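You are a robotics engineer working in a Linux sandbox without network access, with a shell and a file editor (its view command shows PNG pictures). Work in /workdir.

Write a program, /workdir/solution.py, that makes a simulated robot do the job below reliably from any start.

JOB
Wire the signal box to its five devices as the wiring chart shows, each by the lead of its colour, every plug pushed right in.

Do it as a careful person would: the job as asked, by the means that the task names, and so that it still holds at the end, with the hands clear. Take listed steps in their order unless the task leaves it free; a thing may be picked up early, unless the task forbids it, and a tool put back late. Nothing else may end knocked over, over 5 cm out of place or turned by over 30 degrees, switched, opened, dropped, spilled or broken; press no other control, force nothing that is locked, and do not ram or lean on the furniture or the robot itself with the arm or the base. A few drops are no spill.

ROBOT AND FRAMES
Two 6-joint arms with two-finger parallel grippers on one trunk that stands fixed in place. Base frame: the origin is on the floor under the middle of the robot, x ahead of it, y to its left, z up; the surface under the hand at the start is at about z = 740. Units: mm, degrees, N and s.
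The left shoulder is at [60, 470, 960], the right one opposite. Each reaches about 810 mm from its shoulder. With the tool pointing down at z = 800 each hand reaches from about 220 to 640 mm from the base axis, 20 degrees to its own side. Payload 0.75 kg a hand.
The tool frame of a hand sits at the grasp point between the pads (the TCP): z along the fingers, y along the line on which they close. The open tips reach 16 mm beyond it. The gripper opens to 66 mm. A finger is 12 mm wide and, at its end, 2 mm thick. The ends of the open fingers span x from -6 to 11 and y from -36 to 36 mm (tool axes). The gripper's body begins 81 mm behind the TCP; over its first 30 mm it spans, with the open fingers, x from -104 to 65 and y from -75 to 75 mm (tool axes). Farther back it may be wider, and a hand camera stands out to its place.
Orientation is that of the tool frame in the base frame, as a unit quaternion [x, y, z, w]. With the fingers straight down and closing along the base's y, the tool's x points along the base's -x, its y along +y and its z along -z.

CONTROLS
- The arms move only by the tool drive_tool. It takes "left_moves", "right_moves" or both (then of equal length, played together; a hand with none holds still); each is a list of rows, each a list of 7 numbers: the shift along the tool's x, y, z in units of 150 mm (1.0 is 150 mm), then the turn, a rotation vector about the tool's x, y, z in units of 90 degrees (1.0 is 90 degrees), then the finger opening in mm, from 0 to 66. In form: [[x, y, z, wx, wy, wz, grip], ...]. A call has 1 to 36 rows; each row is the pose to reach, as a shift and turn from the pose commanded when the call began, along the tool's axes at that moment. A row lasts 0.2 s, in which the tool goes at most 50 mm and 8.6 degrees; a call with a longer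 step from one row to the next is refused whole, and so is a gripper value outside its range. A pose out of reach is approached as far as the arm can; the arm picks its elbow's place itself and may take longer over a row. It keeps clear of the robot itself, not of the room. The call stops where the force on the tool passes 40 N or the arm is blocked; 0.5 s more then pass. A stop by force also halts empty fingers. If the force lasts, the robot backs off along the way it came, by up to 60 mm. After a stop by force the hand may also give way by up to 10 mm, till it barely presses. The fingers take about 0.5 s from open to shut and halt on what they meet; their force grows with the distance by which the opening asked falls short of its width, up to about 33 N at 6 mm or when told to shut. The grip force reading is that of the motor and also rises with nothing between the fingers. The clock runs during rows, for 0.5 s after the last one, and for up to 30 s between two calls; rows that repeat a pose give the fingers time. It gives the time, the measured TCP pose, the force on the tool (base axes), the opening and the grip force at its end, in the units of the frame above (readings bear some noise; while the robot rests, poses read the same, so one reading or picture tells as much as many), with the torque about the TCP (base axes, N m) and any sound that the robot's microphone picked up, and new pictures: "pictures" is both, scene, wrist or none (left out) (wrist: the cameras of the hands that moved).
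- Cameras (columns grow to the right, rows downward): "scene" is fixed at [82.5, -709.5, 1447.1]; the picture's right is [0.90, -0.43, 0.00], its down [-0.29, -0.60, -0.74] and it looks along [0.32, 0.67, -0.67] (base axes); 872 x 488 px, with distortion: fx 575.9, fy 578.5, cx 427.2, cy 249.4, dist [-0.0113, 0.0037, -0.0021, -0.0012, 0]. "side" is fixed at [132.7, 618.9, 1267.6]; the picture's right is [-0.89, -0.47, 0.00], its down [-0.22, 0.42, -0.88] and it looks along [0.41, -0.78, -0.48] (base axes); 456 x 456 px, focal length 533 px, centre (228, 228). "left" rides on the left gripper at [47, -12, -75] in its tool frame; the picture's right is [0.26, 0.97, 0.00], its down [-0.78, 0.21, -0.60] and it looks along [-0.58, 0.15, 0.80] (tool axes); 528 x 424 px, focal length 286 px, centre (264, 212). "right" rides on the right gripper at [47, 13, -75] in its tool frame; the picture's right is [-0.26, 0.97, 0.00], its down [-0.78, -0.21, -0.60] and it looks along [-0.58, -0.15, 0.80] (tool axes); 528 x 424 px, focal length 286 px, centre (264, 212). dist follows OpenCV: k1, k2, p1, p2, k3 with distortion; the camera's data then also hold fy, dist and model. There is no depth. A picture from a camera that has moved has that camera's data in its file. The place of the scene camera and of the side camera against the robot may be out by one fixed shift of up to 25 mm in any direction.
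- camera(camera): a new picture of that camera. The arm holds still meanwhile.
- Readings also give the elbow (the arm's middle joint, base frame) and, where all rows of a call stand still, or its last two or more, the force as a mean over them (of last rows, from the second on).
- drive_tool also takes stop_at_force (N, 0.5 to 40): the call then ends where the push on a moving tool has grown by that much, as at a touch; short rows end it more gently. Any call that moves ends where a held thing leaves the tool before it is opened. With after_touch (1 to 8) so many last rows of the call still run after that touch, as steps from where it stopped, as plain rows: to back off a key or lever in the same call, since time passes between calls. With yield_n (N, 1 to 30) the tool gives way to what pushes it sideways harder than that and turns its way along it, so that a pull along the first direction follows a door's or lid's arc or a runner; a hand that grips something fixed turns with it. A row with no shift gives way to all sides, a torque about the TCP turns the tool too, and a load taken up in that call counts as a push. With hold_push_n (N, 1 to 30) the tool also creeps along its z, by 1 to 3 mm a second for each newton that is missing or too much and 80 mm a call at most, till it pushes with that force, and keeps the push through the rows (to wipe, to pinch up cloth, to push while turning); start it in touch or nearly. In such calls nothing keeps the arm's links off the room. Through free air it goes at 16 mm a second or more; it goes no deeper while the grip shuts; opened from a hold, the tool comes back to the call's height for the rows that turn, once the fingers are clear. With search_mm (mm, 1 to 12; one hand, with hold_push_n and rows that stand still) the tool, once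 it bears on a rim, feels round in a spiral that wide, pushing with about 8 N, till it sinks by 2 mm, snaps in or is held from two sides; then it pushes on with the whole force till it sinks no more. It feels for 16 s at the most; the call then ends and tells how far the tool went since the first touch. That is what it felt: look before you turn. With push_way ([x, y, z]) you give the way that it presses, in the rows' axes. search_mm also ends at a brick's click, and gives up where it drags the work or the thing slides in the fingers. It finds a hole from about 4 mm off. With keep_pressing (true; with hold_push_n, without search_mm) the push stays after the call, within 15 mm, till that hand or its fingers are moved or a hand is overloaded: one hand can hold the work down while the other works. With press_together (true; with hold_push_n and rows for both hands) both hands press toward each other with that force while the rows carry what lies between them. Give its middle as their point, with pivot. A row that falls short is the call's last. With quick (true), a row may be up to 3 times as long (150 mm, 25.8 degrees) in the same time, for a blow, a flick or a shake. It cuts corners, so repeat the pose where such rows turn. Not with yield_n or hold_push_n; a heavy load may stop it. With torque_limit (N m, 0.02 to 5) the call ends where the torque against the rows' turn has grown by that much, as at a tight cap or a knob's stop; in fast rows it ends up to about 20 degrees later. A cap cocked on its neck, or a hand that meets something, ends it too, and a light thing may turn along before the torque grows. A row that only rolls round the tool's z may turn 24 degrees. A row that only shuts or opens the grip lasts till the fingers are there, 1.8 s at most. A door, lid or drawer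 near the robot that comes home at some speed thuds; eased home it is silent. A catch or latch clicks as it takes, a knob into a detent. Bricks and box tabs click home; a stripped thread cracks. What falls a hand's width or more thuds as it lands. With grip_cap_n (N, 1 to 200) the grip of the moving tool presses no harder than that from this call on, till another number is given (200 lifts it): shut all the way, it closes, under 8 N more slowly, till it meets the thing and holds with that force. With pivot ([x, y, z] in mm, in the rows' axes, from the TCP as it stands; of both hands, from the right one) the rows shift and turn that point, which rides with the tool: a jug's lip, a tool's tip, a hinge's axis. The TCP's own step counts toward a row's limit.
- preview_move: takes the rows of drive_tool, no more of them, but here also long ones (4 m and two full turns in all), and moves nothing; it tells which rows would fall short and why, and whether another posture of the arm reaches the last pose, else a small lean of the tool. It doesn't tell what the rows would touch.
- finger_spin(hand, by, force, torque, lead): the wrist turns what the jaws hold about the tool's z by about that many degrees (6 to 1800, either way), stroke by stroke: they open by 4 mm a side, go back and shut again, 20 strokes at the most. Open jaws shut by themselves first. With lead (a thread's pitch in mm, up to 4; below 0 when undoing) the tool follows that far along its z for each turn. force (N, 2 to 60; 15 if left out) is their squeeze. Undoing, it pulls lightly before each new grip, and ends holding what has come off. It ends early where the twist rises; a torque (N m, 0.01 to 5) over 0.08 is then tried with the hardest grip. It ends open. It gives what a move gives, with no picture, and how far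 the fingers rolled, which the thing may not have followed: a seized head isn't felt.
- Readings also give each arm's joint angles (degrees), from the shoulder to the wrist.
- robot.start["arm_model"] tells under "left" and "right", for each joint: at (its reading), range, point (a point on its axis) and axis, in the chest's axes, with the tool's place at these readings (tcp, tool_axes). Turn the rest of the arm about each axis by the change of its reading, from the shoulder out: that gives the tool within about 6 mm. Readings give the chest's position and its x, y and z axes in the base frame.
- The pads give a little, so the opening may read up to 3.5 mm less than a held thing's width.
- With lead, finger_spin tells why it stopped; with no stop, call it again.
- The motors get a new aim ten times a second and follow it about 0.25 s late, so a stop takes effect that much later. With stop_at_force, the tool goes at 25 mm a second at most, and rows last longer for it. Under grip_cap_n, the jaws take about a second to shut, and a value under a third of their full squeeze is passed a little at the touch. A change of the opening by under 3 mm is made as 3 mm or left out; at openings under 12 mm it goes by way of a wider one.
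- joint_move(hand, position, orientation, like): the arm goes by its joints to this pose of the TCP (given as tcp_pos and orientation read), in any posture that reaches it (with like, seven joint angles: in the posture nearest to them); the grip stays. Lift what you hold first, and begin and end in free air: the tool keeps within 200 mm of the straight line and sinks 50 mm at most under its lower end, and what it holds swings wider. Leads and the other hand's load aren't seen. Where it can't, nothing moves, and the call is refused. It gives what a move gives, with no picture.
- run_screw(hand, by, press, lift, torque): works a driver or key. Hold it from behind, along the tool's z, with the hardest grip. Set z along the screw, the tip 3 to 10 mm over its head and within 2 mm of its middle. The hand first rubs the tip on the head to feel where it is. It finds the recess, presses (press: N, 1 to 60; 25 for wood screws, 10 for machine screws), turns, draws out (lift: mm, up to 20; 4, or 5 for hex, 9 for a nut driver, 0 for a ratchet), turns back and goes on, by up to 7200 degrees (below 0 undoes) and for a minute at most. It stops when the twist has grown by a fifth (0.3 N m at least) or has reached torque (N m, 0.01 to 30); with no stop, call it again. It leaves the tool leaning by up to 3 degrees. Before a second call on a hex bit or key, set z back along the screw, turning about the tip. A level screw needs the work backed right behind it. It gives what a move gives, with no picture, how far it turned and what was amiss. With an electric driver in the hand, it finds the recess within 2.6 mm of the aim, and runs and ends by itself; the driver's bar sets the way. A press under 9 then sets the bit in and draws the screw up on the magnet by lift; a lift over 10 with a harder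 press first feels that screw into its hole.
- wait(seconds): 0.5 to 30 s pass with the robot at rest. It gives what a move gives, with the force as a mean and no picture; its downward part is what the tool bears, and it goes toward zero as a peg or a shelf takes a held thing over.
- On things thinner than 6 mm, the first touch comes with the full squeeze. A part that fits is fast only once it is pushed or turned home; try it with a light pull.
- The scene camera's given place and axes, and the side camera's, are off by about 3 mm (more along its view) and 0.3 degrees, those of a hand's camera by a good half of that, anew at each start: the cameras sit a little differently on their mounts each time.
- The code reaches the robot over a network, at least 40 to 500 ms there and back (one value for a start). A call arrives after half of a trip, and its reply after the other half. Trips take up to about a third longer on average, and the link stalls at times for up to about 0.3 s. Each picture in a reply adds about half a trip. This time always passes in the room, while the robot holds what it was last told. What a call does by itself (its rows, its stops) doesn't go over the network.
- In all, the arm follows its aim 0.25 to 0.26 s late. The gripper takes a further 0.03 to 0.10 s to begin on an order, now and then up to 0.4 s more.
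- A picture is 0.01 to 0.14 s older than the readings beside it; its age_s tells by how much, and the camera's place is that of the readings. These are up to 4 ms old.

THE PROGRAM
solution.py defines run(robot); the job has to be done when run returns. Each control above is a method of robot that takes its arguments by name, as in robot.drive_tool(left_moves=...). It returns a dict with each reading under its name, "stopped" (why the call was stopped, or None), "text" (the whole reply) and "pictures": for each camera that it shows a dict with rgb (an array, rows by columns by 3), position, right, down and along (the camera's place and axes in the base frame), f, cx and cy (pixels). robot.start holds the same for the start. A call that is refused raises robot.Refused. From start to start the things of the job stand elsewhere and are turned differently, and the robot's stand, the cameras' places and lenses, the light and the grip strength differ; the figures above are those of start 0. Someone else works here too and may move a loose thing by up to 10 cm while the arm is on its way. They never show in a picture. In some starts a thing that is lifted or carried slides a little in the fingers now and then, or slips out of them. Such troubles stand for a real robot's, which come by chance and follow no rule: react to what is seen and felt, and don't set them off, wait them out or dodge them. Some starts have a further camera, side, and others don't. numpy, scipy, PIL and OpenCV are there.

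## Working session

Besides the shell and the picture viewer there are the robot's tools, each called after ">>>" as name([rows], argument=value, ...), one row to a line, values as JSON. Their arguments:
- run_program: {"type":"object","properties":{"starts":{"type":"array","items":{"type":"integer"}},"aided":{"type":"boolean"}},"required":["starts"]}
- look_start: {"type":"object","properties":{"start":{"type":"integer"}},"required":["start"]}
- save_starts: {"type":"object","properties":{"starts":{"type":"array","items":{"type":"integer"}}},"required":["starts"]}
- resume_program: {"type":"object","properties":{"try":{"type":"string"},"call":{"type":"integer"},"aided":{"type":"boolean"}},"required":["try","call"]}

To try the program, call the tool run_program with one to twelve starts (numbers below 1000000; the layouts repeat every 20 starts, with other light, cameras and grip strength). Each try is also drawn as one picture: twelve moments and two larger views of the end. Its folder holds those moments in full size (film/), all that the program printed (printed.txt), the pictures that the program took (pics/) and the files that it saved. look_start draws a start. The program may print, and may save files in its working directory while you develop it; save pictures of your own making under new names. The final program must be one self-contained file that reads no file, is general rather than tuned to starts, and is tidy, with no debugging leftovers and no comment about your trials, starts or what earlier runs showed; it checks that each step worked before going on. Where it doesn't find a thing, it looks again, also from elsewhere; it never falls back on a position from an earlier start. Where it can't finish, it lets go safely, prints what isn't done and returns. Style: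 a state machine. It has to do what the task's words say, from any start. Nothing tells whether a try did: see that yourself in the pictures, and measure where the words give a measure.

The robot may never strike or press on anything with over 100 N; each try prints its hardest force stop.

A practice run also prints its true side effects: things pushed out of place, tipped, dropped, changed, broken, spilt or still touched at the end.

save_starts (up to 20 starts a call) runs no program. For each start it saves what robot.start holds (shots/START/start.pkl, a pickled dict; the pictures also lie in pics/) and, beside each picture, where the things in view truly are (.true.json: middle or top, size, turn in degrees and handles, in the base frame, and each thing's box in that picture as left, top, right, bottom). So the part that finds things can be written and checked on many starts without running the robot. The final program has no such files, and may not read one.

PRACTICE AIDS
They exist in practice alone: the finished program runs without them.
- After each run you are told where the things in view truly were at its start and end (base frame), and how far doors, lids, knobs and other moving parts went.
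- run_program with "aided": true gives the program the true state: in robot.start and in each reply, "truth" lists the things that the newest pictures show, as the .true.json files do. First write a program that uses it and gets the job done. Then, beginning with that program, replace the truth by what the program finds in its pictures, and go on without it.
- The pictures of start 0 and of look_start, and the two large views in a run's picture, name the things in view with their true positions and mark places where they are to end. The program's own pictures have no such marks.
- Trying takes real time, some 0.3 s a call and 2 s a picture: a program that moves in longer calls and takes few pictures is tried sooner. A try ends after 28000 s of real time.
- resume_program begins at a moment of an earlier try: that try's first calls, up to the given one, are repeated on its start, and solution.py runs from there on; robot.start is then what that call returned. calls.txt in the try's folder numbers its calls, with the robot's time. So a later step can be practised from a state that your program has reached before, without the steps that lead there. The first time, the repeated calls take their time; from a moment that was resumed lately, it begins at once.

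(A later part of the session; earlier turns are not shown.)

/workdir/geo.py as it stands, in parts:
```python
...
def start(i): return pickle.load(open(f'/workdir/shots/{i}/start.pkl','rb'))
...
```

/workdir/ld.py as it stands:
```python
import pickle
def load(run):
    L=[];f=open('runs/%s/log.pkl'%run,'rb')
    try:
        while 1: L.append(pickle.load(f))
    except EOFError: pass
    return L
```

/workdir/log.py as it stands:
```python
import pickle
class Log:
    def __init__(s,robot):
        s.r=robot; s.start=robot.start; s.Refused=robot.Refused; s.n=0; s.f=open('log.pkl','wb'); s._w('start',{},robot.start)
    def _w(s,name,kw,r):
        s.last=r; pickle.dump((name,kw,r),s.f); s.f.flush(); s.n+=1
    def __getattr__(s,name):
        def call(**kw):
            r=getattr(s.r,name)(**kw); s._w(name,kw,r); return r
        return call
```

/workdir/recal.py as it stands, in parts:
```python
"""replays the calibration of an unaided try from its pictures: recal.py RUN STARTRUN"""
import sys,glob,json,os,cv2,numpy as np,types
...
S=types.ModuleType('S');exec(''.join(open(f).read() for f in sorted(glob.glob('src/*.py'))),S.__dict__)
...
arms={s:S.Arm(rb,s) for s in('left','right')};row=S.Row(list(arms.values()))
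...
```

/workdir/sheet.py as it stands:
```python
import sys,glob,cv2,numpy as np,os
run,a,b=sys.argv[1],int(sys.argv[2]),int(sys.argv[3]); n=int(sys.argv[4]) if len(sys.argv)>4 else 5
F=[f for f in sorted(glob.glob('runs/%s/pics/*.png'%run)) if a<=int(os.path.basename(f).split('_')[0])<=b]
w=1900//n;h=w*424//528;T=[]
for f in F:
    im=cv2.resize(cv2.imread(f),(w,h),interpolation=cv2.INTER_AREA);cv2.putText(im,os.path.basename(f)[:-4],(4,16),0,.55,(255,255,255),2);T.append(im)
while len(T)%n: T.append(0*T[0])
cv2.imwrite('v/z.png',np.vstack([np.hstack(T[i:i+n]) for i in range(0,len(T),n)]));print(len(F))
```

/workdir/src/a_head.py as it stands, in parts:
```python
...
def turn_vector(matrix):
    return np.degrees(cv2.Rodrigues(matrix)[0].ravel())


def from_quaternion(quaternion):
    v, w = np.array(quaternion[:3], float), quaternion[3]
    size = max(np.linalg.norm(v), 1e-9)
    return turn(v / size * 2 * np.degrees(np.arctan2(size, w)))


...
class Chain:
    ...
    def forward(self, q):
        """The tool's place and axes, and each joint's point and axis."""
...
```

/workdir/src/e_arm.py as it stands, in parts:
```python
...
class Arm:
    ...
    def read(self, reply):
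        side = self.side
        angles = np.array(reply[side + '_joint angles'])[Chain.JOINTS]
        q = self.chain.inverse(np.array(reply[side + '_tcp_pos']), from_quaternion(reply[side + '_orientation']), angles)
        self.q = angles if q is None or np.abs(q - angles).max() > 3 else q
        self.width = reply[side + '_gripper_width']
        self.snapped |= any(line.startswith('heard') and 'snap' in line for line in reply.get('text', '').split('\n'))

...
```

```bash
cd /workdir; cat probe7.py | head -40; cat runs/021_start41/printed.txt | cut -c1-260 | head -30; python - <<'E'
from ld import load
for run,i in (('026_start222',183),('026_start217',387),('026_start217',522),('027_start223',272)):
    r=load(run)[i][2];print(r['stopped'])
E
```

```text
import re
def run(robot):
    np.set_printoptions(precision=1, suppress=True, linewidth=200)
    arm = Arm(robot, 'left')
    def go(p, R, step=45., resync=None):
        p0, R0 = arm.order; spin = turn_vector(R @ R0.T)
        n = int(max(np.linalg.norm(p - p0) / step, np.linalg.norm(spin) / 8)) + 1
        poses = [(p0 + s * (p - p0), turn(s * spin) @ R0) for s in np.arange(1, n + 1) / n]; poses += poses[-1:]
        rows = [np.r_[R0.T @ (q - p0) / 150, turn_vector(R0.T @ Q) / 90, 66].tolist() for q, Q in poses]
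        r = robot.drive_tool(left_moves=rows, pictures='none'); arm.read(r)
        line = [l for l in r['text'].split('\n') if 'out of reach' in l or 'stopped' in l]
        arm.order = poses[-1]
        if line:
            print('  ', n, 'rows of', round(np.linalg.norm(p - p0) / n, 1), round(np.linalg.norm(spin) / n, 1), line[0][40:260], '| t', r['time'])
            k, short = re.search(r'\(row (\d+):.*?short by ([\d.]+) mm', line[0]).groups()
            s = (int(k) - float(short) / (np.linalg.norm(p - p0) / n)) / n
            arm.order = p0 + s * (p - p0), turn(s * spin) @ R0
            at = arm.chain.forward(arm.q)[0]; print('   measured', at, 'estimate', arm.order[0], 'q', arm.q)
            if resync:
                try:
                    r = robot.joint_move(hand='left', position=r['left_tcp_pos'], orientation=r['left_orientation'], like=r['left_joint angles'])
                    arm.order = arm.chain.forward(arm.q)[:2]; arm.read(r); print('   after joint_move', arm.chain.forward(arm.q)[0], r['time'])
                except robot.Refused as e: print('   refused', e)
        return arm.chain.forward(arm.q)[:2]
    A, B = outlook_pose((380, 150, 880, 0, 15)), outlook_pose((340, 250, 950, 0, 10))
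    def check(label):
        go(*B); p, R = go(*A); print(label, p - A[0], turn_vector(R @ A[1].T))
    check('control'); check('control')
    for resync in (False, True):
        for label, goal, step in (('body', (170, 130, 800, -10, 20), 45.), ('body fine', (170, 130, 800, -10, 20), 9.), ('far', (380, -150, 830, -5, 10), 45.), ('joint', (400, -90, 790, -30, 0), 25.)):
            go(*outlook_pose(goal), step, resync); check(label)
control [-2.   2.6  5. ] [-0.2  0.3  0.1]
control [-3.3  2.3  3.8] [-0.5  0.3  0.2]
   6 rows of 37.6 1.9 r as the arm can: row 6 (row 6: the arm would meet the robot's body; short by 36.0 mm and 2.0 degrees) | t 8.1
   measured [205.7 132.  815.6] estimate [203.5 133.2 812.8] q [ 76.4  16.4 123.  -31.2  37.   93. ]
body [-3.9  3.8  5.6] [-0.4  0.1  0.1]
   26 rows of 8.7 0.4 r as the arm can: row 23 (row 23: the arm would meet the robot's body; short by 10.0 mm and 1.0 degrees) | t 16.7
   measured [206.8 131.8 815.3] estimate [203.5 133.2 812.8] q [ 76.1  16.4 122.9 -30.8  36.8  92.4]
body fine [-1.4  3.   3.2] [-0.4  0.3  0.1]
   7 rows of 43.4 1.0 r as the arm can: row 6 (row 6: joint 2 at its end (1 is at the shoulder); short by 43.0 mm and 1.0 degrees) | t 22.3
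   measured [383.4 -62.7 849.3] estimate [380.  -64.7 844.2] q [61.9 69.5 13.7 -9.8 90.2 58.2]
far [-1.5  2.8  3.1] [-0.5  0.2  0.2]
   11 rows of 23.4 3.0 r as the arm can: row 9 (row 9: joint 2 at its end (1 is at the shoulder); short by 7.0 mm and 1.0 degrees) | t 29.0
   measured [398.4 -40.2 813.5] estimate [395.8 -39.8 808.8] q [57.1 70.1 18.6 -2.1 88.4 33.8]
joint [-1.2  2.5  3. ] [-1.   0.1 -0.1]
   6 rows of 37.6 1.9 r as the arm can: row 6 (row 6: the arm would meet the robot's body; short by 35.0 mm and 2.0 degrees) | t 34.9
   measured [206.5 133.  815.2] estimate [202.6 133.1 812.4] q [ 76.4  16.3 123.4 -31.8  36.6  93.4]
   refused it found no way there; nothing moved
body [-0.6  2.7  2.1] [-0.9  0.2  0.1]
   26 rows of 8.7 0.4 r as the arm can: row 23 (row 23: the arm would meet the robot's body; short by 11.0 mm and 1.0 degrees) | t 43.6
   measured [207.7 133.4 815.2] estimate [204.5 133.3 813.1] q [ 76.   16.2 123.4 -31.4  36.4  92.7]
   refused it found no way there; nothing moved
body fine [-2.3  4.   5. ] [-0.8 -0.1  0.1]
   7 rows of 43.4 1.0 r as the arm can: row 6 (row 6: joint 2 at its end (1 is at the shoulder); short by 43.0 mm and 1.0 degrees) | t 49.1
   measured [382.7 -63.9 848. ] estimate [380.  -64.7 844.2] q [61.9 68.2 16.7 -9.7 88.3 58.4]
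   after joint_move [381.4 -62.3 839.7] 50.0
far [-4.   6.4 -5.6] [1.  1.  0.1]
   11 rows of 23.4 3.0 r as the arm can: row 9 (row 9: joint 2 at its end (1 is at the shoulder); short by 5.0 mm and 1.0 degrees) | t 56.3
   measured [394.5 -35.8 799.9] estimate [396.  -41.7 808.1] q [57.2 70.9 19.6 -2.2 88.5 33.7]
   after joint_move [392.3 -33.5 790.3] 57.2
joint [-1.3  5.5 -7.2] [ 0.8  0.9 -0. ]
stopped in row 3 (right hand): the force on the tool passed its limit at 40 N (the readings are from after the stop); the commanded pose is now the measured one
stopped in row 9 (right hand): the arm was blocked; the commanded pose is now the measured one
stopped in row 2 (right hand): the force on the tool passed its limit at 40 N (the readings are from after the stop); the commanded pose is now the measured one
stopped in row 6 (left hand): the held thing left the tool; the commanded pose is now the measured one
```

```bash
cd /workdir; python - <<'E'
import glob,pickle,numpy as np
np.set_printoptions(precision=1,suppress=True,linewidth=200,sign=' ')
R=[]
for d in sorted(sum((glob.glob('runs/%s*/trace.pkl'%r) for r in '023 025 026 027 028 031'.split()),[])):
    T=pickle.load(open(d,'rb'))
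    for a,t in zip(T,T[1:]):
        if t['press'] is not None and t['press'][2]==-4: R.append((t['q'][2],t['q'][1],np.linalg.norm(t['e'][:2]),d[5:-10],t['n'],t['side'][0],a['e'],t['e'],t['sag'][:3],t['p']))
q=np.array([r[:3] for r in R])
for lo,hi in ((0,36),(36,42),(42,50),(50,60),(60,80),(80,150)):
    m=(q[:,0]>=lo)&(q[:,0]<hi)
    if m.any(): print(lo,hi,m.sum(),np.percentile(q[m,2],[50,90,100]))
for r in sorted(R,key=lambda r:-r[2])[:8]: print(*[np.round(x,1) if not isinstance(x,str) else x for x in r])
E
awk 'NR>=243 && NR<=265' runs/030_start1028/calls.txt | tr '\n' ';' | sed 's/ s drive_tool//g'; ls runs/030_start1028/pics/*.png | xargs -n1 basename | cut -d_ -f1 | sort -n | tr '\n' ' ' | cut -c1-500
```

```text
36 42 5 [ 1.2  3.   3.6]
42 50 34 [ 1.7  2.9  3.9]
50 60 36 [ 1.7  3.2  3.9]
60 80 82 [ 1.6  2.7  4.9]
80 150 361 [ 2.2  3.1  7.7]
88.7 40.2 7.7 026_start201 357 l [ 2.2 -6.4 11.8] [ 1.8 -7.5 15. ] [-0.1 -0.2  0.5] [ 415.3  157.7  758.5]
86.6 43.2 6.5 023_start44 109 r [-1.8  6.2  4. ] [-5.8  3.  -1.6] [ 0.1 -0.2 -0.1] [ 510.4 -155.5  758.5]
111.8 28.7 5.6 026_start202 275 r [ 3.8  4.   7. ] [ 4.3  3.6  9.2] [ 0.   0.9 -0.5] [ 475.9 -352.2  758.5]
101.7 34.2 5.2 026_start222 152 r [-1.  -2.4  9.4] [-3.  -4.2 11.1] [-0.4 -0.2 -0.5] [ 514.5 -292.1  758.5]
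62.6 54.4 4.9 028_start310 304 r [ 4.1  1.7  5.1] [ 3.2 -3.6  1.5] [ 0.1 -0.6  0.2] [472.3 -20.6 758.5]
117.5 28.3 4.5 023_start49 16 r [-2.1 -0.3 -0.7] [-4.  -1.9 -0.5] [ 0.1 -0.4 -0.1] [ 436.2 -255.6  758.5]
111.7 31.2 4.2 028_start304 280 r [-0.1  0.2  0.6] [-3.3 -2.6 -1.5] [ 0.2 -0.7  0.1] [ 401.7 -179.5  758.5]
107.4 33.0 4.1 025_start1002 222 r [ 0.6 -0.7  1.1] [-2.8 -3.  -1.8] [ 0.3 -0.5 -0. ] [ 452.8 -211.7  758.5]
243 462.5;244 464.8;245 467.3;246 468.7;247 470.2;248 471.8;249 473.3;250 474.8;251 476.3;252 477.8;253 479.3;254 480.7;255 482.2;256 484.3;257 485.8;258 487.9;259 490.1;260 492.5;261 495.4;262 497.4;263 499.3;264 501.1;265 502.6;000 000 000 000 001 002 004 007 008 010 011 013 015 016 031 032 048 050 064 065 082 084 097 098 113 115 116 129 130 145 146 163 164 176 178 193 195 208 209 224 226 242 244 256 257 271 272 285 286 302 303 314 315 316 329 331 351 352 363 365 379 381 393 394 406 407 417 418 429 430 431 447 448 465 466 478 479 489 490 508 509 529 530 541 542 564 565 575 577 588 589 599 600 618 619 630 631 642 643 654 655 665 666 678 679 705 706 717 718 720 722 733 734 748 749 762 763 779 780 791 806 807 808 820 821 
```

```bash
cd /workdir; cat > solution.py <<'E'
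def run(robot):
    print(robot.start['text'][:1500])
    print([ (t['name'],t['centre'],t['yaw']) for t in robot.start.get('truth',[]) if t['name']=='green plug'])
E
python - <<'E'
from ld import load
import pickle,numpy as np
np.set_printoptions(precision=1,suppress=True,linewidth=200,sign=' ')
L=load('026_start201');T=pickle.load(open('runs/026_start201/trace.pkl','rb'))
for i in (235,236): print([l[:260] for l in L[i][2]['text'].split('\n') if 'short by' in l])
for t in T:
    if 232<=t['n']<=246: print(t['n'],t['side'][0],t['press'],t['e'],t['er'],t['sag'][:3],t['q'])
E
```

```text
["left hand out of reach, approached as far as the arm can: row 8 (row 8: the arm would meet the robot's body; short by 10.0 mm and 0.0 degrees)"]
["left hand out of reach, approached as far as the arm can: row 1 (row 1: the arm would meet the robot's body; short by 5.0 mm and 1.0 degrees)"]
234 l None [ 0.8 -1.3  2.7] [-0.6 -0.3 -0. ] [ 0.1  0.2 -0.1] [ 60.8  29.2 112.7 -33.8  27.4  79.5]
235 l None [18.3 -3.5  2.7] [-0.4 -0.2  0.1] [ 0.1  0.2 -0.1] [ 67.7  26.1 119.  -37.7  27.3  90.4]
238 l None [ 1.9 -1.5  2. ] [-0.5 -0.6 -0. ] [ 0.3  0.2  0.1] [ 70.3  17.  120.8 -32.8  33.8  86.3]
239 l None [-0.1 -2.4  3.7] [-0.9 -0.9 -0. ] [ 0.2  0.5  0.1] [ 73.5   8.5 120.8 -28.4  41.9  83.3]
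240 l None [-1.8  0.7 -5.6] [ 0.7  0.4 -0.2] [ 0.1  0.1  0.1] [ 57.5  34.8  85.7 -16.7  43.8  46.2]
241 l None [-0.9  1.2 -3.9] [ 0.8  0.5 -0.2] [ 0.1 -0.1  0. ] [ 56.6  40.6  82.7 -17.2  41.2  46.8]
242 l None [-0.9  0.1 -1.2] [ 0.4  0.4 -0.2] [ 0.  -0.2 -0. ] [ 56.2  42.8  81.5 -17.5  39.7  46.9]
243 l None [ 0.8 -0.7  0.8] [-0.3  0.   0.2] [ 0.1 -0.2  0.1] [ 55.9  44.1  80.8 -17.8  38.4  47.5]
244 l None [-1.1  0.7 -1.9] [ 0.3  0.4  0.1] [ 0.  -0.3  0. ] [ 55.7  46.5  79.4 -17.9  38.   47.4]
245 l [-0. -0. -4.] [-1.3 -0.2  1.2] [ 0.2  0.4 -0.3] [ 0.  -0.3  0. ] [ 55.6  46.8  78.9 -17.6  38.   46.7]
```

>>> resume_program(try="030_start1028", call=256, aided=true)

```text
start 1028: the program ran to its end; ended at 485 s after 0 calls; force stops 0; side effects: wr green plug b is still touched; picture: runs/032_start1028/film.png
truly, at the start (base frame, mm): green lead middle [273.0, 16.0, 743.0]; green plug middle [393.0, 76.0, 748.0], turned -78.0 degrees; green plug middle [407.0, 11.0, 748.0], turned -78.0 degrees; yellow lead middle [372.0, -32.0, 744.0]; yellow plug middle [475.0, 50.0, 748.0], turned -64.0 degrees; yellow plug middle [504.0, -9.0, 748.0], turned -64.0 degrees; blue lead middle [350.0, -351.0, 743.0]; blue plug middle [433.0, -245.0, 748.0], turned -55.0 degrees; blue plug middle [473.0, -298.0, 748.0], turned -52.0 degrees; orange lead middle [353.0, -162.0, 743.0]; orange plug middle [451.0, -70.0, 748.0], turned -61.0 degrees; orange plug middle [483.0, -128.0, 748.0], turned -61.0 degrees; red lead middle [275.0, -386.0, 745.0]; red plug middle [396.0, -327.0, 748.0], turned -75.0 degrees; red plug middle [408.0, -388.0, 748.0], turned -78.0 degrees; wiring chart middle [762.0, -133.0, 908.0], turned -91.0 degrees
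truly, at the end (base frame, mm): green lead middle [322.0, -16.0, 750.0]; green plug middle [393.0, 76.0, 748.0], turned -79.0 degrees; green plug middle [479.0, -12.0, 770.0], turned -87.0 degrees; yellow lead middle [421.0, 13.0, 764.0]; yellow plug middle [533.0, 149.0, 782.0], turned -87.0 degrees; yellow plug middle [533.0, -119.0, 782.0], turned -93.0 degrees; blue lead middle [387.0, -313.0, 751.0]; blue plug middle [453.0, -213.0, 748.0], turned -61.0 degrees; blue plug middle [533.0, -290.0, 782.0], turned -90.0 degrees; orange lead middle [409.0, -281.0, 762.0]; orange plug middle [533.0, -200.0, 782.0], turned -90.0 degrees; orange plug middle [533.0, -365.0, 782.0], turned -90.0 degrees; red lead middle [427.0, -300.0, 761.0]; red plug middle [533.0, -160.0, 781.0], turned -90.0 degrees; red plug middle [533.0, -440.0, 782.0], turned -91.0 degrees; wiring chart middle [762.0, -133.0, 908.0], turned -91.0 degrees
time: 484.3
left_tcp_pos: [331.0, 334.9, 1003.7]
left_orientation: [0.004, 0.995, 0.0, 0.095]
left_ft_force: [-0.2, -0.1, -0.2]
left_mean force: [0.13, -0.05, 0.07]
left_wrist_torque: [0.01, -0.02, 0.03]
left_gripper_width: 65.9
left_gripper_force: 0.1
left_joint angles: [30.0, -15.6, 0.0, 118.1, -5.7, 68.2, 31.1]
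left_elbow: [40.0, 481.9, 1265.0]
right_tcp_pos: [470.6, -11.0, 782.8]
right_orientation: [0.01, 0.994, 0.022, 0.109]
right_ft_force: [-1.8, -1.5, -2.2]
right_mean force: [3.25, 3.21, -1.72]
right_wrist_torque: [0.12, -0.17, 0.0]
right_gripper_width: 14.9
right_gripper_force: 33.1
right_joint angles: [50.8, 60.9, 0.0, 43.7, -8.9, 65.8, 54.9]
right_elbow: [243.9, -244.0, 1053.9]
right joints allow a turn about the tool's z of: [120.0, -230.0]
chest position: [-0.0, -0.2, 960.0]
chest axes: [[1.0, 0.0, 0.0], [0.0, 1.0, 0.0], [0.0, 0.0, 1.0]]
[('green plug', [393.0, 76.0, 748.0], -79.0), ('green plug', [479.0, -12.0, 770.0], -87.0)]
```

```bash
cd /workdir; python - <<'E'
L=[l.split() for l in open('runs/030_start1028/calls.txt')]
t=[float(l[1]) for l in L]
print(' '.join('%d:%.1f'%(i+1,t[i]-t[i-1]) for i in range(218,275)))
E
ls runs/032_start1028/pics 2>/dev/null | tail -8 | tr '\n' ' '; python sheet.py 030_start1028 285 314 5; cat > solution.py <<'E'
def run(robot):
    print([l for l in robot.start['text'].split('\n') if not l.startswith(('left_','chest'))])
E
```

```text
219:1.5 220:1.5 221:1.7 222:1.5 223:1.4 224:1.5 225:1.5 226:1.4 227:1.4 228:1.3 229:1.9 230:1.8 231:4.5 232:2.4 233:1.6 234:1.5 235:1.4 236:1.5 237:1.5 238:1.2 239:1.5 240:2.0 241:2.1 242:2.8 243:1.9 244:2.3 245:2.5 246:1.4 247:1.5 248:1.6 249:1.5 250:1.5 251:1.5 252:1.5 253:1.5 254:1.4 255:1.5 256:2.1 257:1.5 258:2.1 259:2.2 260:2.4 261:2.9 262:2.0 263:1.9 264:1.8 265:1.5 266:1.4 267:1.5 268:1.3 269:1.8 270:1.9 271:3.5 272:2.7 273:3.3 274:1.8 275:1.7
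5
```

>>> resume_program(try="030_start1028", call=251)

```text
start 1028: the program ran to its end; ended at 476 s after 0 calls; force stops 0; side effects: wr green plug b is still touched; picture: runs/033_start1028/film.png
truly, at the start (base frame, mm): green lead middle [273.0, 16.0, 743.0]; green plug middle [393.0, 76.0, 748.0], turned -78.0 degrees; green plug middle [407.0, 11.0, 748.0], turned -78.0 degrees; yellow lead middle [372.0, -32.0, 744.0]; yellow plug middle [475.0, 50.0, 748.0], turned -64.0 degrees; yellow plug middle [504.0, -9.0, 748.0], turned -64.0 degrees; blue lead middle [350.0, -351.0, 743.0]; blue plug middle [433.0, -245.0, 748.0], turned -55.0 degrees; blue plug middle [473.0, -298.0, 748.0], turned -52.0 degrees; orange lead middle [353.0, -162.0, 743.0]; orange plug middle [451.0, -70.0, 748.0], turned -61.0 degrees; orange plug middle [483.0, -128.0, 748.0], turned -61.0 degrees; red lead middle [275.0, -386.0, 745.0]; red plug middle [396.0, -327.0, 748.0], turned -75.0 degrees; red plug middle [408.0, -388.0, 748.0], turned -78.0 degrees; wiring chart middle [762.0, -133.0, 908.0], turned -91.0 degrees
truly, at the end (base frame, mm): green lead middle [354.0, -31.0, 754.0]; green plug middle [393.0, 76.0, 748.0], turned -78.0 degrees; green plug middle [528.0, -40.0, 783.0], turned -89.0 degrees; yellow lead middle [421.0, 13.0, 764.0]; yellow plug middle [533.0, 149.0, 782.0], turned -87.0 degrees; yellow plug middle [533.0, -119.0, 782.0], turned -93.0 degrees; blue lead middle [387.0, -313.0, 751.0]; blue plug middle [453.0, -213.0, 748.0], turned -61.0 degrees; blue plug middle [533.0, -290.0, 782.0], turned -90.0 degrees; orange lead middle [409.0, -281.0, 762.0]; orange plug middle [533.0, -200.0, 782.0], turned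 -90.0 degrees; orange plug middle [533.0, -365.0, 782.0], turned -90.0 degrees; red lead middle [427.0, -300.0, 761.0]; red plug middle [533.0, -160.0, 781.0], turned -90.0 degrees; red plug middle [533.0, -440.0, 782.0], turned -91.0 degrees; wiring chart middle [762.0, -133.0, 908.0], turned -91.0 degrees
['time: 476.3', 'right_tcp_pos: [519.2, -40.4, 795.8]', 'right_orientation: [0.041, 0.988, 0.019, 0.149]', 'right_ft_force: [-26.4, -11.9, 0.0]', 'right_wrist_torque: [0.09, 0.2, 0.01]', 'right_gripper_width: 14.9', 'right_gripper_force: 33.0', 'right_joint angles: [46.7, 60.8, 0.0, 42.2, -12.7, 64.4, 55.7]', 'right_elbow: [258.9, -258.0, 1054.0]', "right joints allow a turn about the tool's z of: [120.0, -230.0]"]
```

>>> resume_program(try="030_start1028", call=252)

```text
start 1028: the program ran to its end; ended at 478 s after 0 calls; force stops 0; side effects: wr green plug b is still touched; picture: runs/034_start1028/film.png
truly, at the start (base frame, mm): green lead middle [273.0, 16.0, 743.0]; green plug middle [393.0, 76.0, 748.0], turned -78.0 degrees; green plug middle [407.0, 11.0, 748.0], turned -78.0 degrees; yellow lead middle [372.0, -32.0, 744.0]; yellow plug middle [475.0, 50.0, 748.0], turned -64.0 degrees; yellow plug middle [504.0, -9.0, 748.0], turned -64.0 degrees; blue lead middle [350.0, -351.0, 743.0]; blue plug middle [433.0, -245.0, 748.0], turned -55.0 degrees; blue plug middle [473.0, -298.0, 748.0], turned -52.0 degrees; orange lead middle [353.0, -162.0, 743.0]; orange plug middle [451.0, -70.0, 748.0], turned -61.0 degrees; orange plug middle [483.0, -128.0, 748.0], turned -61.0 degrees; red lead middle [275.0, -386.0, 745.0]; red plug middle [396.0, -327.0, 748.0], turned -75.0 degrees; red plug middle [408.0, -388.0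, 748.0], turned -78.0 degrees; wiring chart middle [762.0, -133.0, 908.0], turned -91.0 degrees
truly, at the end (base frame, mm): green lead middle [354.0, -31.0, 754.0]; green plug middle [393.0, 76.0, 748.0], turned -78.0 degrees; green plug middle [529.0, -40.0, 783.0], turned -89.0 degrees; yellow lead middle [421.0, 13.0, 764.0]; yellow plug middle [533.0, 149.0, 782.0], turned -87.0 degrees; yellow plug middle [533.0, -119.0, 782.0], turned -93.0 degrees; blue lead middle [387.0, -313.0, 751.0]; blue plug middle [453.0, -213.0, 748.0], turned -61.0 degrees; blue plug middle [533.0, -290.0, 782.0], turned -90.0 degrees; orange lead middle [409.0, -281.0, 762.0]; orange plug middle [533.0, -200.0, 782.0], turned -90.0 degrees; orange plug middle [533.0, -365.0, 782.0], turned -90.0 degrees; red lead middle [427.0, -300.0, 761.0]; red plug middle [533.0, -160.0, 781.0], turned -90.0 degrees; red plug middle [533.0, -440.0, 782.0], turned -91.0 degrees; wiring chart middle [762.0, -133.0, 908.0], turned -91.0 degrees
['time: 477.8', 'right_tcp_pos: [519.9, -40.4, 795.7]', 'right_orientation: [0.041, 0.988, 0.018, 0.148]', 'right_ft_force: [-31.3, -12.0, -0.5]', 'right_wrist_torque: [-0.04, 0.21, 0.01]', 'right_gripper_width: 14.9', 'right_gripper_force: 33.0', 'right_joint angles: [46.7, 61.2, 0.0, 41.5, -12.6, 64.9, 55.5]', 'right_elbow: [259.9, -258.0, 1052.0]', "right joints allow a turn about the tool's z of: [120.0, -230.0]"]
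```

>>> resume_program(try="030_start1028", call=255)

```text
start 1028: the program ran to its end; ended at 482 s after 0 calls; force stops 0; side effects: wr green plug b is still touched; picture: runs/035_start1028/film.png
truly, at the start (base frame, mm): green lead middle [273.0, 16.0, 743.0]; green plug middle [393.0, 76.0, 748.0], turned -78.0 degrees; green plug middle [407.0, 11.0, 748.0], turned -78.0 degrees; yellow lead middle [372.0, -32.0, 744.0]; yellow plug middle [475.0, 50.0, 748.0], turned -64.0 degrees; yellow plug middle [504.0, -9.0, 748.0], turned -64.0 degrees; blue lead middle [350.0, -351.0, 743.0]; blue plug middle [433.0, -245.0, 748.0], turned -55.0 degrees; blue plug middle [473.0, -298.0, 748.0], turned -52.0 degrees; orange lead middle [353.0, -162.0, 743.0]; orange plug middle [451.0, -70.0, 748.0], turned -61.0 degrees; orange plug middle [483.0, -128.0, 748.0], turned -61.0 degrees; red lead middle [275.0, -386.0, 745.0]; red plug middle [396.0, -327.0, 748.0], turned -75.0 degrees; red plug middle [408.0, -388.0, 748.0], turned -78.0 degrees; wiring chart middle [762.0, -133.0, 908.0], turned -91.0 degrees
truly, at the end (base frame, mm): green lead middle [355.0, -31.0, 754.0]; green plug middle [393.0, 76.0, 748.0], turned -78.0 degrees; green plug middle [530.0, -40.0, 783.0], turned -89.0 degrees; yellow lead middle [421.0, 13.0, 764.0]; yellow plug middle [533.0, 149.0, 782.0], turned -87.0 degrees; yellow plug middle [533.0, -119.0, 782.0], turned -93.0 degrees; blue lead middle [387.0, -313.0, 751.0]; blue plug middle [453.0, -213.0, 748.0], turned -61.0 degrees; blue plug middle [533.0, -290.0, 782.0], turned -90.0 degrees; orange lead middle [409.0, -281.0, 762.0]; orange plug middle [533.0, -200.0, 782.0], turned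 -90.0 degrees; orange plug middle [533.0, -365.0, 782.0], turned -90.0 degrees; red lead middle [427.0, -300.0, 761.0]; red plug middle [533.0, -160.0, 781.0], turned -90.0 degrees; red plug middle [533.0, -440.0, 782.0], turned -91.0 degrees; wiring chart middle [762.0, -133.0, 908.0], turned -91.0 degrees
['time: 482.2', 'right_tcp_pos: [520.6, -40.6, 795.7]', 'right_orientation: [0.039, 0.988, 0.019, 0.149]', 'right_ft_force: [-37.6, -12.6, -0.9]', 'right_wrist_torque: [-0.03, 0.5, -0.09]', 'right_gripper_width: 14.9', 'right_gripper_force: 33.0', 'right_joint angles: [46.6, 61.2, 0.0, 41.5, -12.6, 64.8, 55.2]', 'right_elbow: [259.9, -258.0, 1052.0]', "right joints allow a turn about the tool's z of: [120.0, -230.0]"]
```

```bash
cd /workdir; cat > solution.py <<'E'
def run(robot):
    print(robot.start.get('stopped'), [k for k in robot.start if 'right' in k or 'left' not in k])
    print([l for l in robot.start['text'].split('\n') if not l.startswith(('left_','chest','right_'))])
    r = robot.drive_tool(right_moves=[[0,0,0,0,0,0,0]]*2, pictures='none')
    print([l for l in r['text'].split('\n') if not l.startswith(('left_','chest'))])
E
python - <<'E'
from ld import load
import pickle,numpy as np
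np.set_printoptions(precision=1,suppress=True,linewidth=200,sign=' ')
L=load('026_start222');print([l[:60] for l in L[183][2]['text'].split('\n') if not l.startswith('left_')])
for run,ii in (('026_start222',(183,286,296)),('023_start79',(280,297,524)),('026_start202',(226,237,247)),('026_start201',(339,340)),('026_start205',(349,))):
    L=load(run)
    for i in ii:
        s='left' if 'left_moves' in L[i][1] else 'right';rows=np.array(L[i][1][s+'_moves'])
        print(run,i,'moved',np.array(L[i][2][s+'_tcp_pos'])-L[i-1][2][s+'_tcp_pos'],'F before',L[i-1][2][s+'_ft_force'],'after',L[i][2][s+'_ft_force'],'rows',len(rows),rows[-1,:3]*150,'dt %.1f'%(L[i][2]['time']-L[i-1][2]['time']))
E
```

```text
['time: 334.4', 'right_tcp_pos: [518.5, -122.5, 806.9]', 'right_orientation: [0.032, 0.989, 0.01, 0.141]', 'right_ft_force: [-0.6, -1.1, -0.9]', 'right_wrist_torque: [0.07, -0.37, 0.04]', 'right_gripper_width: 14.7', 'right_gripper_force: 33.0', 'right_joint angles: [40.6, 46.3, 0.0, 68.5, -12.6, 53.1, 50.', 'right_elbow: [256.2, -302.2, 1124.0]', "right joints allow a turn about the tool's z of: [120.0, -22", 'chest position: [-0.1, 0.0, 960.1]', 'chest axes: [[1.0, 0.0, 0.0], [0.0, 1.0, 0.0], [0.0, 0.0, 1.', 'stops so far: 1, the hardest at 40 N', 'stopped in row 3 (right hand): the force on the tool passed ']
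026_start222 183 moved [ 0.8 -0.4 -0.2] F before [-20.2, 3.0, 2.7] after [-0.6, -1.1, -0.9] rows 3 [ 7.  -7.6 21.1] dt 1.4
026_start222 286 moved [ 0.   1.5 -0.8] F before [-20.9, -7.2, 13.9] after [-9.9, -1.8, 10.6] rows 3 [  5.5   0.9  10.6] dt 1.5
026_start222 296 moved [ 1.9  2.  -3.6] F before [-6.6, -2.2, 2.2] after [-5.2, -1.2, 8.5] rows 3 [-0.1 -0.5 13.8] dt 1.8
023_start79 280 moved [ 0.3  0.7  0. ] F before [-6.9, 10.9, -1.5] after [-2.4, -3.2, 2.3] rows 3 [ 1.9 -6.5 19.1] dt 1.6
023_start79 297 moved [-0.2  0.3 -0.2] F before [-32.0, -8.2, 4.5] after [2.6, 5.1, 4.1] rows 3 [-5.2 -3.5  0.1] dt 1.1
023_start79 524 moved [ 0.   0.7  0.4] F before [-28.8, -10.7, -1.1] after [-4.2, -3.6, 3.0] rows 3 [ 0.6  3.4  0.4] dt 1.6
026_start202 226 moved [ 1.4  2.3 -3.6] F before [-5.9, -2.7, 2.6] after [-4.3, -0.1, 6.8] rows 3 [ 1.5 -0.5 14. ] dt 1.7
026_start202 237 moved [-0.5  0.5  0.4] F before [-30.9, -11.9, 20.5] after [-8.8, -2.1, 9.9] rows 3 [  4.1   0.4  10.3] dt 0.8
026_start202 247 moved [ 2.2  1.6 -3.2] F before [-6.5, -2.6, 2.6] after [-4.1, -0.6, 6.9] rows 3 [ 0.3 -0.6 13.3] dt 1.9
026_start201 339 moved [ 0.5 -0.9 -0.7] F before [-20.5, -0.1, -8.6] after [0.8, -1.7, 2.7] rows 3 [  7.5  18.1  20.6] dt 1.2
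026_start201 340 moved [-5.2  3.6  4.3] F before [0.8, -1.7, 2.7] after [-13.5, 13.2, 1.2] rows 6 [ 28.8  -8.6 -23.1] dt 1.4
026_start205 349 moved [ 2.2  0.8 -0.1] F before [-21.9, -2.1, -9.2] after [-1.6, 1.0, 6.0] rows 3 [ 3.2 -3.8 18.6] dt 1.3
```

>>> resume_program(try="030_start1028", call=256)

```text
start 1028: the program ran to its end; ended at 486 s after 1 calls; force stops 0; side effects: wr green plug b is still touched; picture: runs/036_start1028/film.png
truly, at the start (base frame, mm): green lead middle [273.0, 16.0, 743.0]; green plug middle [393.0, 76.0, 748.0], turned -78.0 degrees; green plug middle [407.0, 11.0, 748.0], turned -78.0 degrees; yellow lead middle [372.0, -32.0, 744.0]; yellow plug middle [475.0, 50.0, 748.0], turned -64.0 degrees; yellow plug middle [504.0, -9.0, 748.0], turned -64.0 degrees; blue lead middle [350.0, -351.0, 743.0]; blue plug middle [433.0, -245.0, 748.0], turned -55.0 degrees; blue plug middle [473.0, -298.0, 748.0], turned -52.0 degrees; orange lead middle [353.0, -162.0, 743.0]; orange plug middle [451.0, -70.0, 748.0], turned -61.0 degrees; orange plug middle [483.0, -128.0, 748.0], turned -61.0 degrees; red lead middle [275.0, -386.0, 745.0]; red plug middle [396.0, -327.0, 748.0], turned -75.0 degrees; red plug middle [408.0, -388.0, 748.0], turned -78.0 degrees; wiring chart middle [762.0, -133.0, 908.0], turned -91.0 degrees
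truly, at the end (base frame, mm): green lead middle [322.0, -16.0, 750.0]; green plug middle [393.0, 76.0, 748.0], turned -79.0 degrees; green plug middle [479.0, -12.0, 770.0], turned -86.0 degrees; yellow lead middle [421.0, 13.0, 764.0]; yellow plug middle [533.0, 149.0, 782.0], turned -87.0 degrees; yellow plug middle [533.0, -119.0, 782.0], turned -93.0 degrees; blue lead middle [387.0, -313.0, 751.0]; blue plug middle [453.0, -213.0, 748.0], turned -61.0 degrees; blue plug middle [533.0, -290.0, 782.0], turned -90.0 degrees; orange lead middle [409.0, -281.0, 762.0]; orange plug middle [533.0, -200.0, 782.0], turned -90.0 degrees; orange plug middle [533.0, -365.0, 782.0], turned -90.0 degrees; red lead middle [427.0, -300.0, 761.0]; red plug middle [533.0, -160.0, 781.0], turned -90.0 degrees; red plug middle [533.0, -440.0, 782.0], turned -91.0 degrees; wiring chart middle [762.0, -133.0, 908.0], turned -91.0 degrees
None ['stopped', 'text', 'time', 'right_tcp_pos', 'right_orientation', 'right_ft_force', 'right_mean force', 'right_wrist_torque', 'right_gripper_width', 'right_gripper_force', 'right_joint angles', 'right_elbow', "right joints allow a turn about the tool's z of", 'chest position', 'chest axes', 'pictures', 'arm_model']
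['time: 484.3', "right joints allow a turn about the tool's z of: [120.0, -230.0]"]
['time: 485.6', 'right_tcp_pos: [470.7, -10.9, 783.2]', 'right_orientation: [0.01, 0.994, 0.022, 0.109]', 'right_ft_force: [-1.7, -1.3, -1.3]', 'right_mean force: [-1.45, -1.77, -1.82]', 'right_wrist_torque: [0.12, -0.13, -0.01]', 'right_gripper_width: 14.9', 'right_gripper_force: 32.7', 'right_joint angles: [50.8, 60.9, 0.0, 43.7, -8.9, 65.8, 54.9]', 'right_elbow: [243.9, -244.0, 1053.9]', "right joints allow a turn about the tool's z of: [120.0, -230.0]"]
```

```bash
cd /workdir; python - <<'E'
import sys
sys.argv=['x','030_start1028','031_start1028','8']
exec(open('recal.py').read().split('F=[')[0])
a=arms['right'];q=np.array([46.6,61.2,41.5,-12.6,64.8,55.2]);at,R,points,axes=a.chain.forward(q)
for F in (26,29):
    lead=np.cross(axes,at+np.array([30,0,-14])-points)@(F*S.X)/1000/a.STIFFNESS
    for slack in (0,1):
        l=lead+slack*a.SLACK*np.sign(lead);p,R2=a.chain.forward(q+l)[:2];print(F,l,p-at,S.turn_vector(R2@R.T))
print(S.turn_vector(S.from_quaternion([0.01,0.994,0.022,0.109])@S.from_quaternion([0.039,0.988,0.019,0.149]).T))
import glob,re
from ld import load
K={}
for d in sorted(glob.glob('runs/0[0-3]*/log.pkl')):
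    try: L=load(d[5:-8])
    except Exception: continue
    for i,(n,k,r) in enumerate(L[1:],1):
        for l in r['text'].split('\n'):
            if not re.match(r'(left_|right_|chest|time|(left|right) joints allow|truth|truly|picture|heard|stops so far)',l): K.setdefault(re.sub(r'[-\d.]+','#',l)[:170],[]).append((d[5:-8],i))
for k,v in K.items(): print(len(v),v[-1],k)
E
```

```text
26 [-3.7 -0.7 -1.  -3.1 -1.3 -0. ] [ 41.1 -30.   16.8] [-0.1 -4.2 -2.7]
26 [-3.9 -1.9 -1.4 -3.1 -1.3 -0. ] [ 45.6 -28.   33. ] [ 1.1 -5.4 -2.9]
29 [-4.2 -0.8 -1.1 -3.5 -1.4 -0. ] [ 45.6 -33.7  18.8] [-0.1 -4.7 -3.1]
29 [-4.3 -2.  -1.5 -3.5 -1.4 -0. ] [ 50.2 -31.8  35.1] [ 1.  -5.8 -3.3]
[ 0.   4.6  3.4]
1 ('004_start0', 3) every row is in reach
33 ('008_start0', 24) taken
7 ('009_start14', 118) the right tool went since the first touch: [#, #, #]
2 ('009_start1', 51) stopped in row # (right hand): it sank and bears again, or is held from two sides; the commanded pose is now the measured one
35 ('026_start222', 296) stopped in row # (right hand): the force on the tool passed its limit at # N (the readings are from after the stop); the commanded pose is now the measured one
12 ('026_start201', 340) stopped in row # (left hand): the force on the tool passed its limit at # N (the readings are from after the stop); the commanded pose is now the measured one
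3 ('020_start41', 191) left hand out of reach, approached as far as the arm can: row # (row #: joint # at its end (# is at the shoulder); short by # mm and # degrees)
2 ('022_start41', 348) stopped in row # (right hand): the held thing left the tool; the commanded pose is now the measured one
4 ('027_start223', 317) stopped in row # (left hand): the held thing left the tool; the commanded pose is now the measured one
4 ('026_start201', 236) left hand out of reach, approached as far as the arm can: row # (row #: the arm would meet the robot's body; short by # mm and # degrees)
1 ('026_start217', 387) stopped in row # (right hand): the arm was blocked; the commanded pose is now the measured one
```

```bash
cd /workdir; cat > solution.py <<'E'
def run(robot):
    for k in range(4):
        r = robot.drive_tool(right_moves=[[0,0,0,0,0,0,0]], pictures='none')
        print(r['time'], r['stopped'], r['right_tcp_pos'], r['right_ft_force'], r.get('right_mean force'), [l for l in r['text'].split('\n') if not l.startswith(('left','chest','right','time'))])
E
python - <<'E'
import glob,pickle,numpy as np
from ld import load
np.set_printoptions(precision=1,suppress=True,linewidth=200,sign=' ')
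N=0;H=[]
for d in sorted(sum((glob.glob('runs/%s*/log.pkl'%r) for r in '022 023 025 026 027 028 031'.split()),[])):
    L=load(d[5:-8])
    for i,(n,k,r) in enumerate(L[1:-1],1):
        s='left' if 'left_moves' in k else 'right';F=np.linalg.norm(r[s+'_ft_force'])
        if F>35:
            r2=L[i+1][2];H.append((round(F,1),d[5:-8],i,round(float(np.linalg.norm(r2[s+'_ft_force'])),1),round(float(np.linalg.norm(np.subtract(r2[s+'_tcp_pos'],r[s+'_tcp_pos']))),1),bool(r2['stopped'])))
print(len(H))
for h in sorted(H)[::-1][:14]: print(*h)
E
```

```text
99
39.6 027_start242 84 18.2 0.5 False
39.6 022_start61 403 9.2 0.6 False
39.3 026_start200 160 35.2 0.3 False
38.9 026_start217 521 7.4 0.4 True
38.9 026_start202 236 13.4 0.8 True
38.8 028_start302 83 25.0 0.4 False
38.8 026_start222 151 20.3 2.4 False
38.8 026_start217 370 8.3 0.8 False
38.8 023_start55 78 5.7 0.4 False
38.8 022_start61 375 10.6 36.3 False
38.7 023_start73 309 27.7 0.1 False
38.2 031_start1028 64 34.2 0.1 False
38.2 025_start1000 143 2.3 0.5 False
38.1 022_start40 270 7.6 0.4 False
```

>>> resume_program(try="030_start1028", call=255)

```text
start 1028: the program ran to its end; ended at 487 s after 4 calls; force stops 0; side effects: wr green plug b is still touched; picture: runs/037_start1028/film.png
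truly, at the start (base frame, mm): green lead middle [273.0, 16.0, 743.0]; green plug middle [393.0, 76.0, 748.0], turned -78.0 degrees; green plug middle [407.0, 11.0, 748.0], turned -78.0 degrees; yellow lead middle [372.0, -32.0, 744.0]; yellow plug middle [475.0, 50.0, 748.0], turned -64.0 degrees; yellow plug middle [504.0, -9.0, 748.0], turned -64.0 degrees; blue lead middle [350.0, -351.0, 743.0]; blue plug middle [433.0, -245.0, 748.0], turned -55.0 degrees; blue plug middle [473.0, -298.0, 748.0], turned -52.0 degrees; orange lead middle [353.0, -162.0, 743.0]; orange plug middle [451.0, -70.0, 748.0], turned -61.0 degrees; orange plug middle [483.0, -128.0, 748.0], turned -61.0 degrees; red lead middle [275.0, -386.0, 745.0]; red plug middle [396.0, -327.0, 748.0], turned -75.0 degrees; red plug middle [408.0, -388.0, 748.0], turned -78.0 degrees; wiring chart middle [762.0, -133.0, 908.0], turned -91.0 degrees
truly, at the end (base frame, mm): green lead middle [356.0, -31.0, 754.0]; green plug middle [393.0, 76.0, 748.0], turned -78.0 degrees; green plug middle [530.0, -40.0, 783.0], turned -89.0 degrees; yellow lead middle [421.0, 13.0, 764.0]; yellow plug middle [533.0, 149.0, 782.0], turned -87.0 degrees; yellow plug middle [533.0, -119.0, 782.0], turned -93.0 degrees; blue lead middle [387.0, -313.0, 751.0]; blue plug middle [453.0, -213.0, 748.0], turned -61.0 degrees; blue plug middle [533.0, -290.0, 782.0], turned -90.0 degrees; orange lead middle [409.0, -281.0, 762.0]; orange plug middle [533.0, -200.0, 782.0], turned -90.0 degrees; orange plug middle [533.0, -365.0, 782.0], turned -90.0 degrees; red lead middle [427.0, -300.0, 761.0]; red plug middle [533.0, -160.0, 781.0], turned -90.0 degrees; red plug middle [533.0, -440.0, 782.0], turned -91.0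 degrees; wiring chart middle [762.0, -133.0, 908.0], turned -91.0 degrees
483.7 None [521.0, -40.2, 796.0] [-5.1, -6.5, -2.7] [-5.85, -6.25, -1.86] []
484.8 None [521.0, -40.2, 796.0] [-4.8, -6.8, -2.6] [-5.17, -6.49, -2.97] []
485.9 None [521.0, -40.2, 796.0] [-5.3, -4.8, -2.3] [-4.83, -6.04, -2.6] []
486.9 None [521.0, -40.2, 796.0] [-5.5, -5.5, -1.1] [-4.67, -5.25, -2.27] []
```

```bash
cd /workdir; python - <<'E'
import glob,pickle,numpy as np
from ld import load
H=[];n=0
for d in sorted(sum((glob.glob('runs/%s*/trace.pkl'%r) for r in '017 018 019 020 022 023 025 026 027 028 031'.split()),[])):
    try: L=load(d[5:-10]);T={t['n']:t for t in pickle.load(open(d,'rb'))}
    except Exception: continue
    n+=1
    for i,(_,k,r) in enumerate(L[1:-1],1):
        s='left' if 'left_moves' in k else 'right';F=np.linalg.norm(r[s+'_ft_force']);r2=L[i+1][2]
        if F>30 and not r2['stopped']:
            F2=np.linalg.norm(r2[s+'_ft_force']);mv=np.linalg.norm(np.subtract(r2[s+'_tcp_pos'],r[s+'_tcp_pos']));t=T.get(i+1)
            kind='relax' if t is None else 'press' if t['press'] is not None else 'move'
            H.append((F,kind,(kind=='relax' and mv>6) or (kind=='press' and F2<14),d[5:-10],i,F2,mv))
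print(n,'runs',np.histogram([h[0] for h in H],[30,35,36,37,38,39,40,50])[0])
for h in H:
    if h[2]: print('%.1f'%h[0],h[1],h[3],h[4],'%.1f %.1f'%h[5:])
E
```

```text
74 runs [560  50  27  20  10   3   0]
36.0 press 023_start49 162 13.4 1.7
32.5 press 026_start213 298 9.0 3.0
```

```bash
cd /workdir && cat mk.sh && ./mk.sh final && cmp solution.py old/final_ctx9a.py && echo same && wc -l solution.py src/*.py
```

```text
#!/bin/sh
cd /workdir; if [ "$1" = final ]; then cat src/*.py > solution.py; else cat src/*.py log.py dev.py $1 > solution.py; fi; python -m py_compile solution.py && wc -l solution.py
1473 solution.py
same
  1473 solution.py
   164 src/a_head.py
   251 src/b_row.py
   321 src/c_plug.py
    46 src/d_chart.py
   121 src/e_arm.py
   570 src/f_job.py
  2946 total
```

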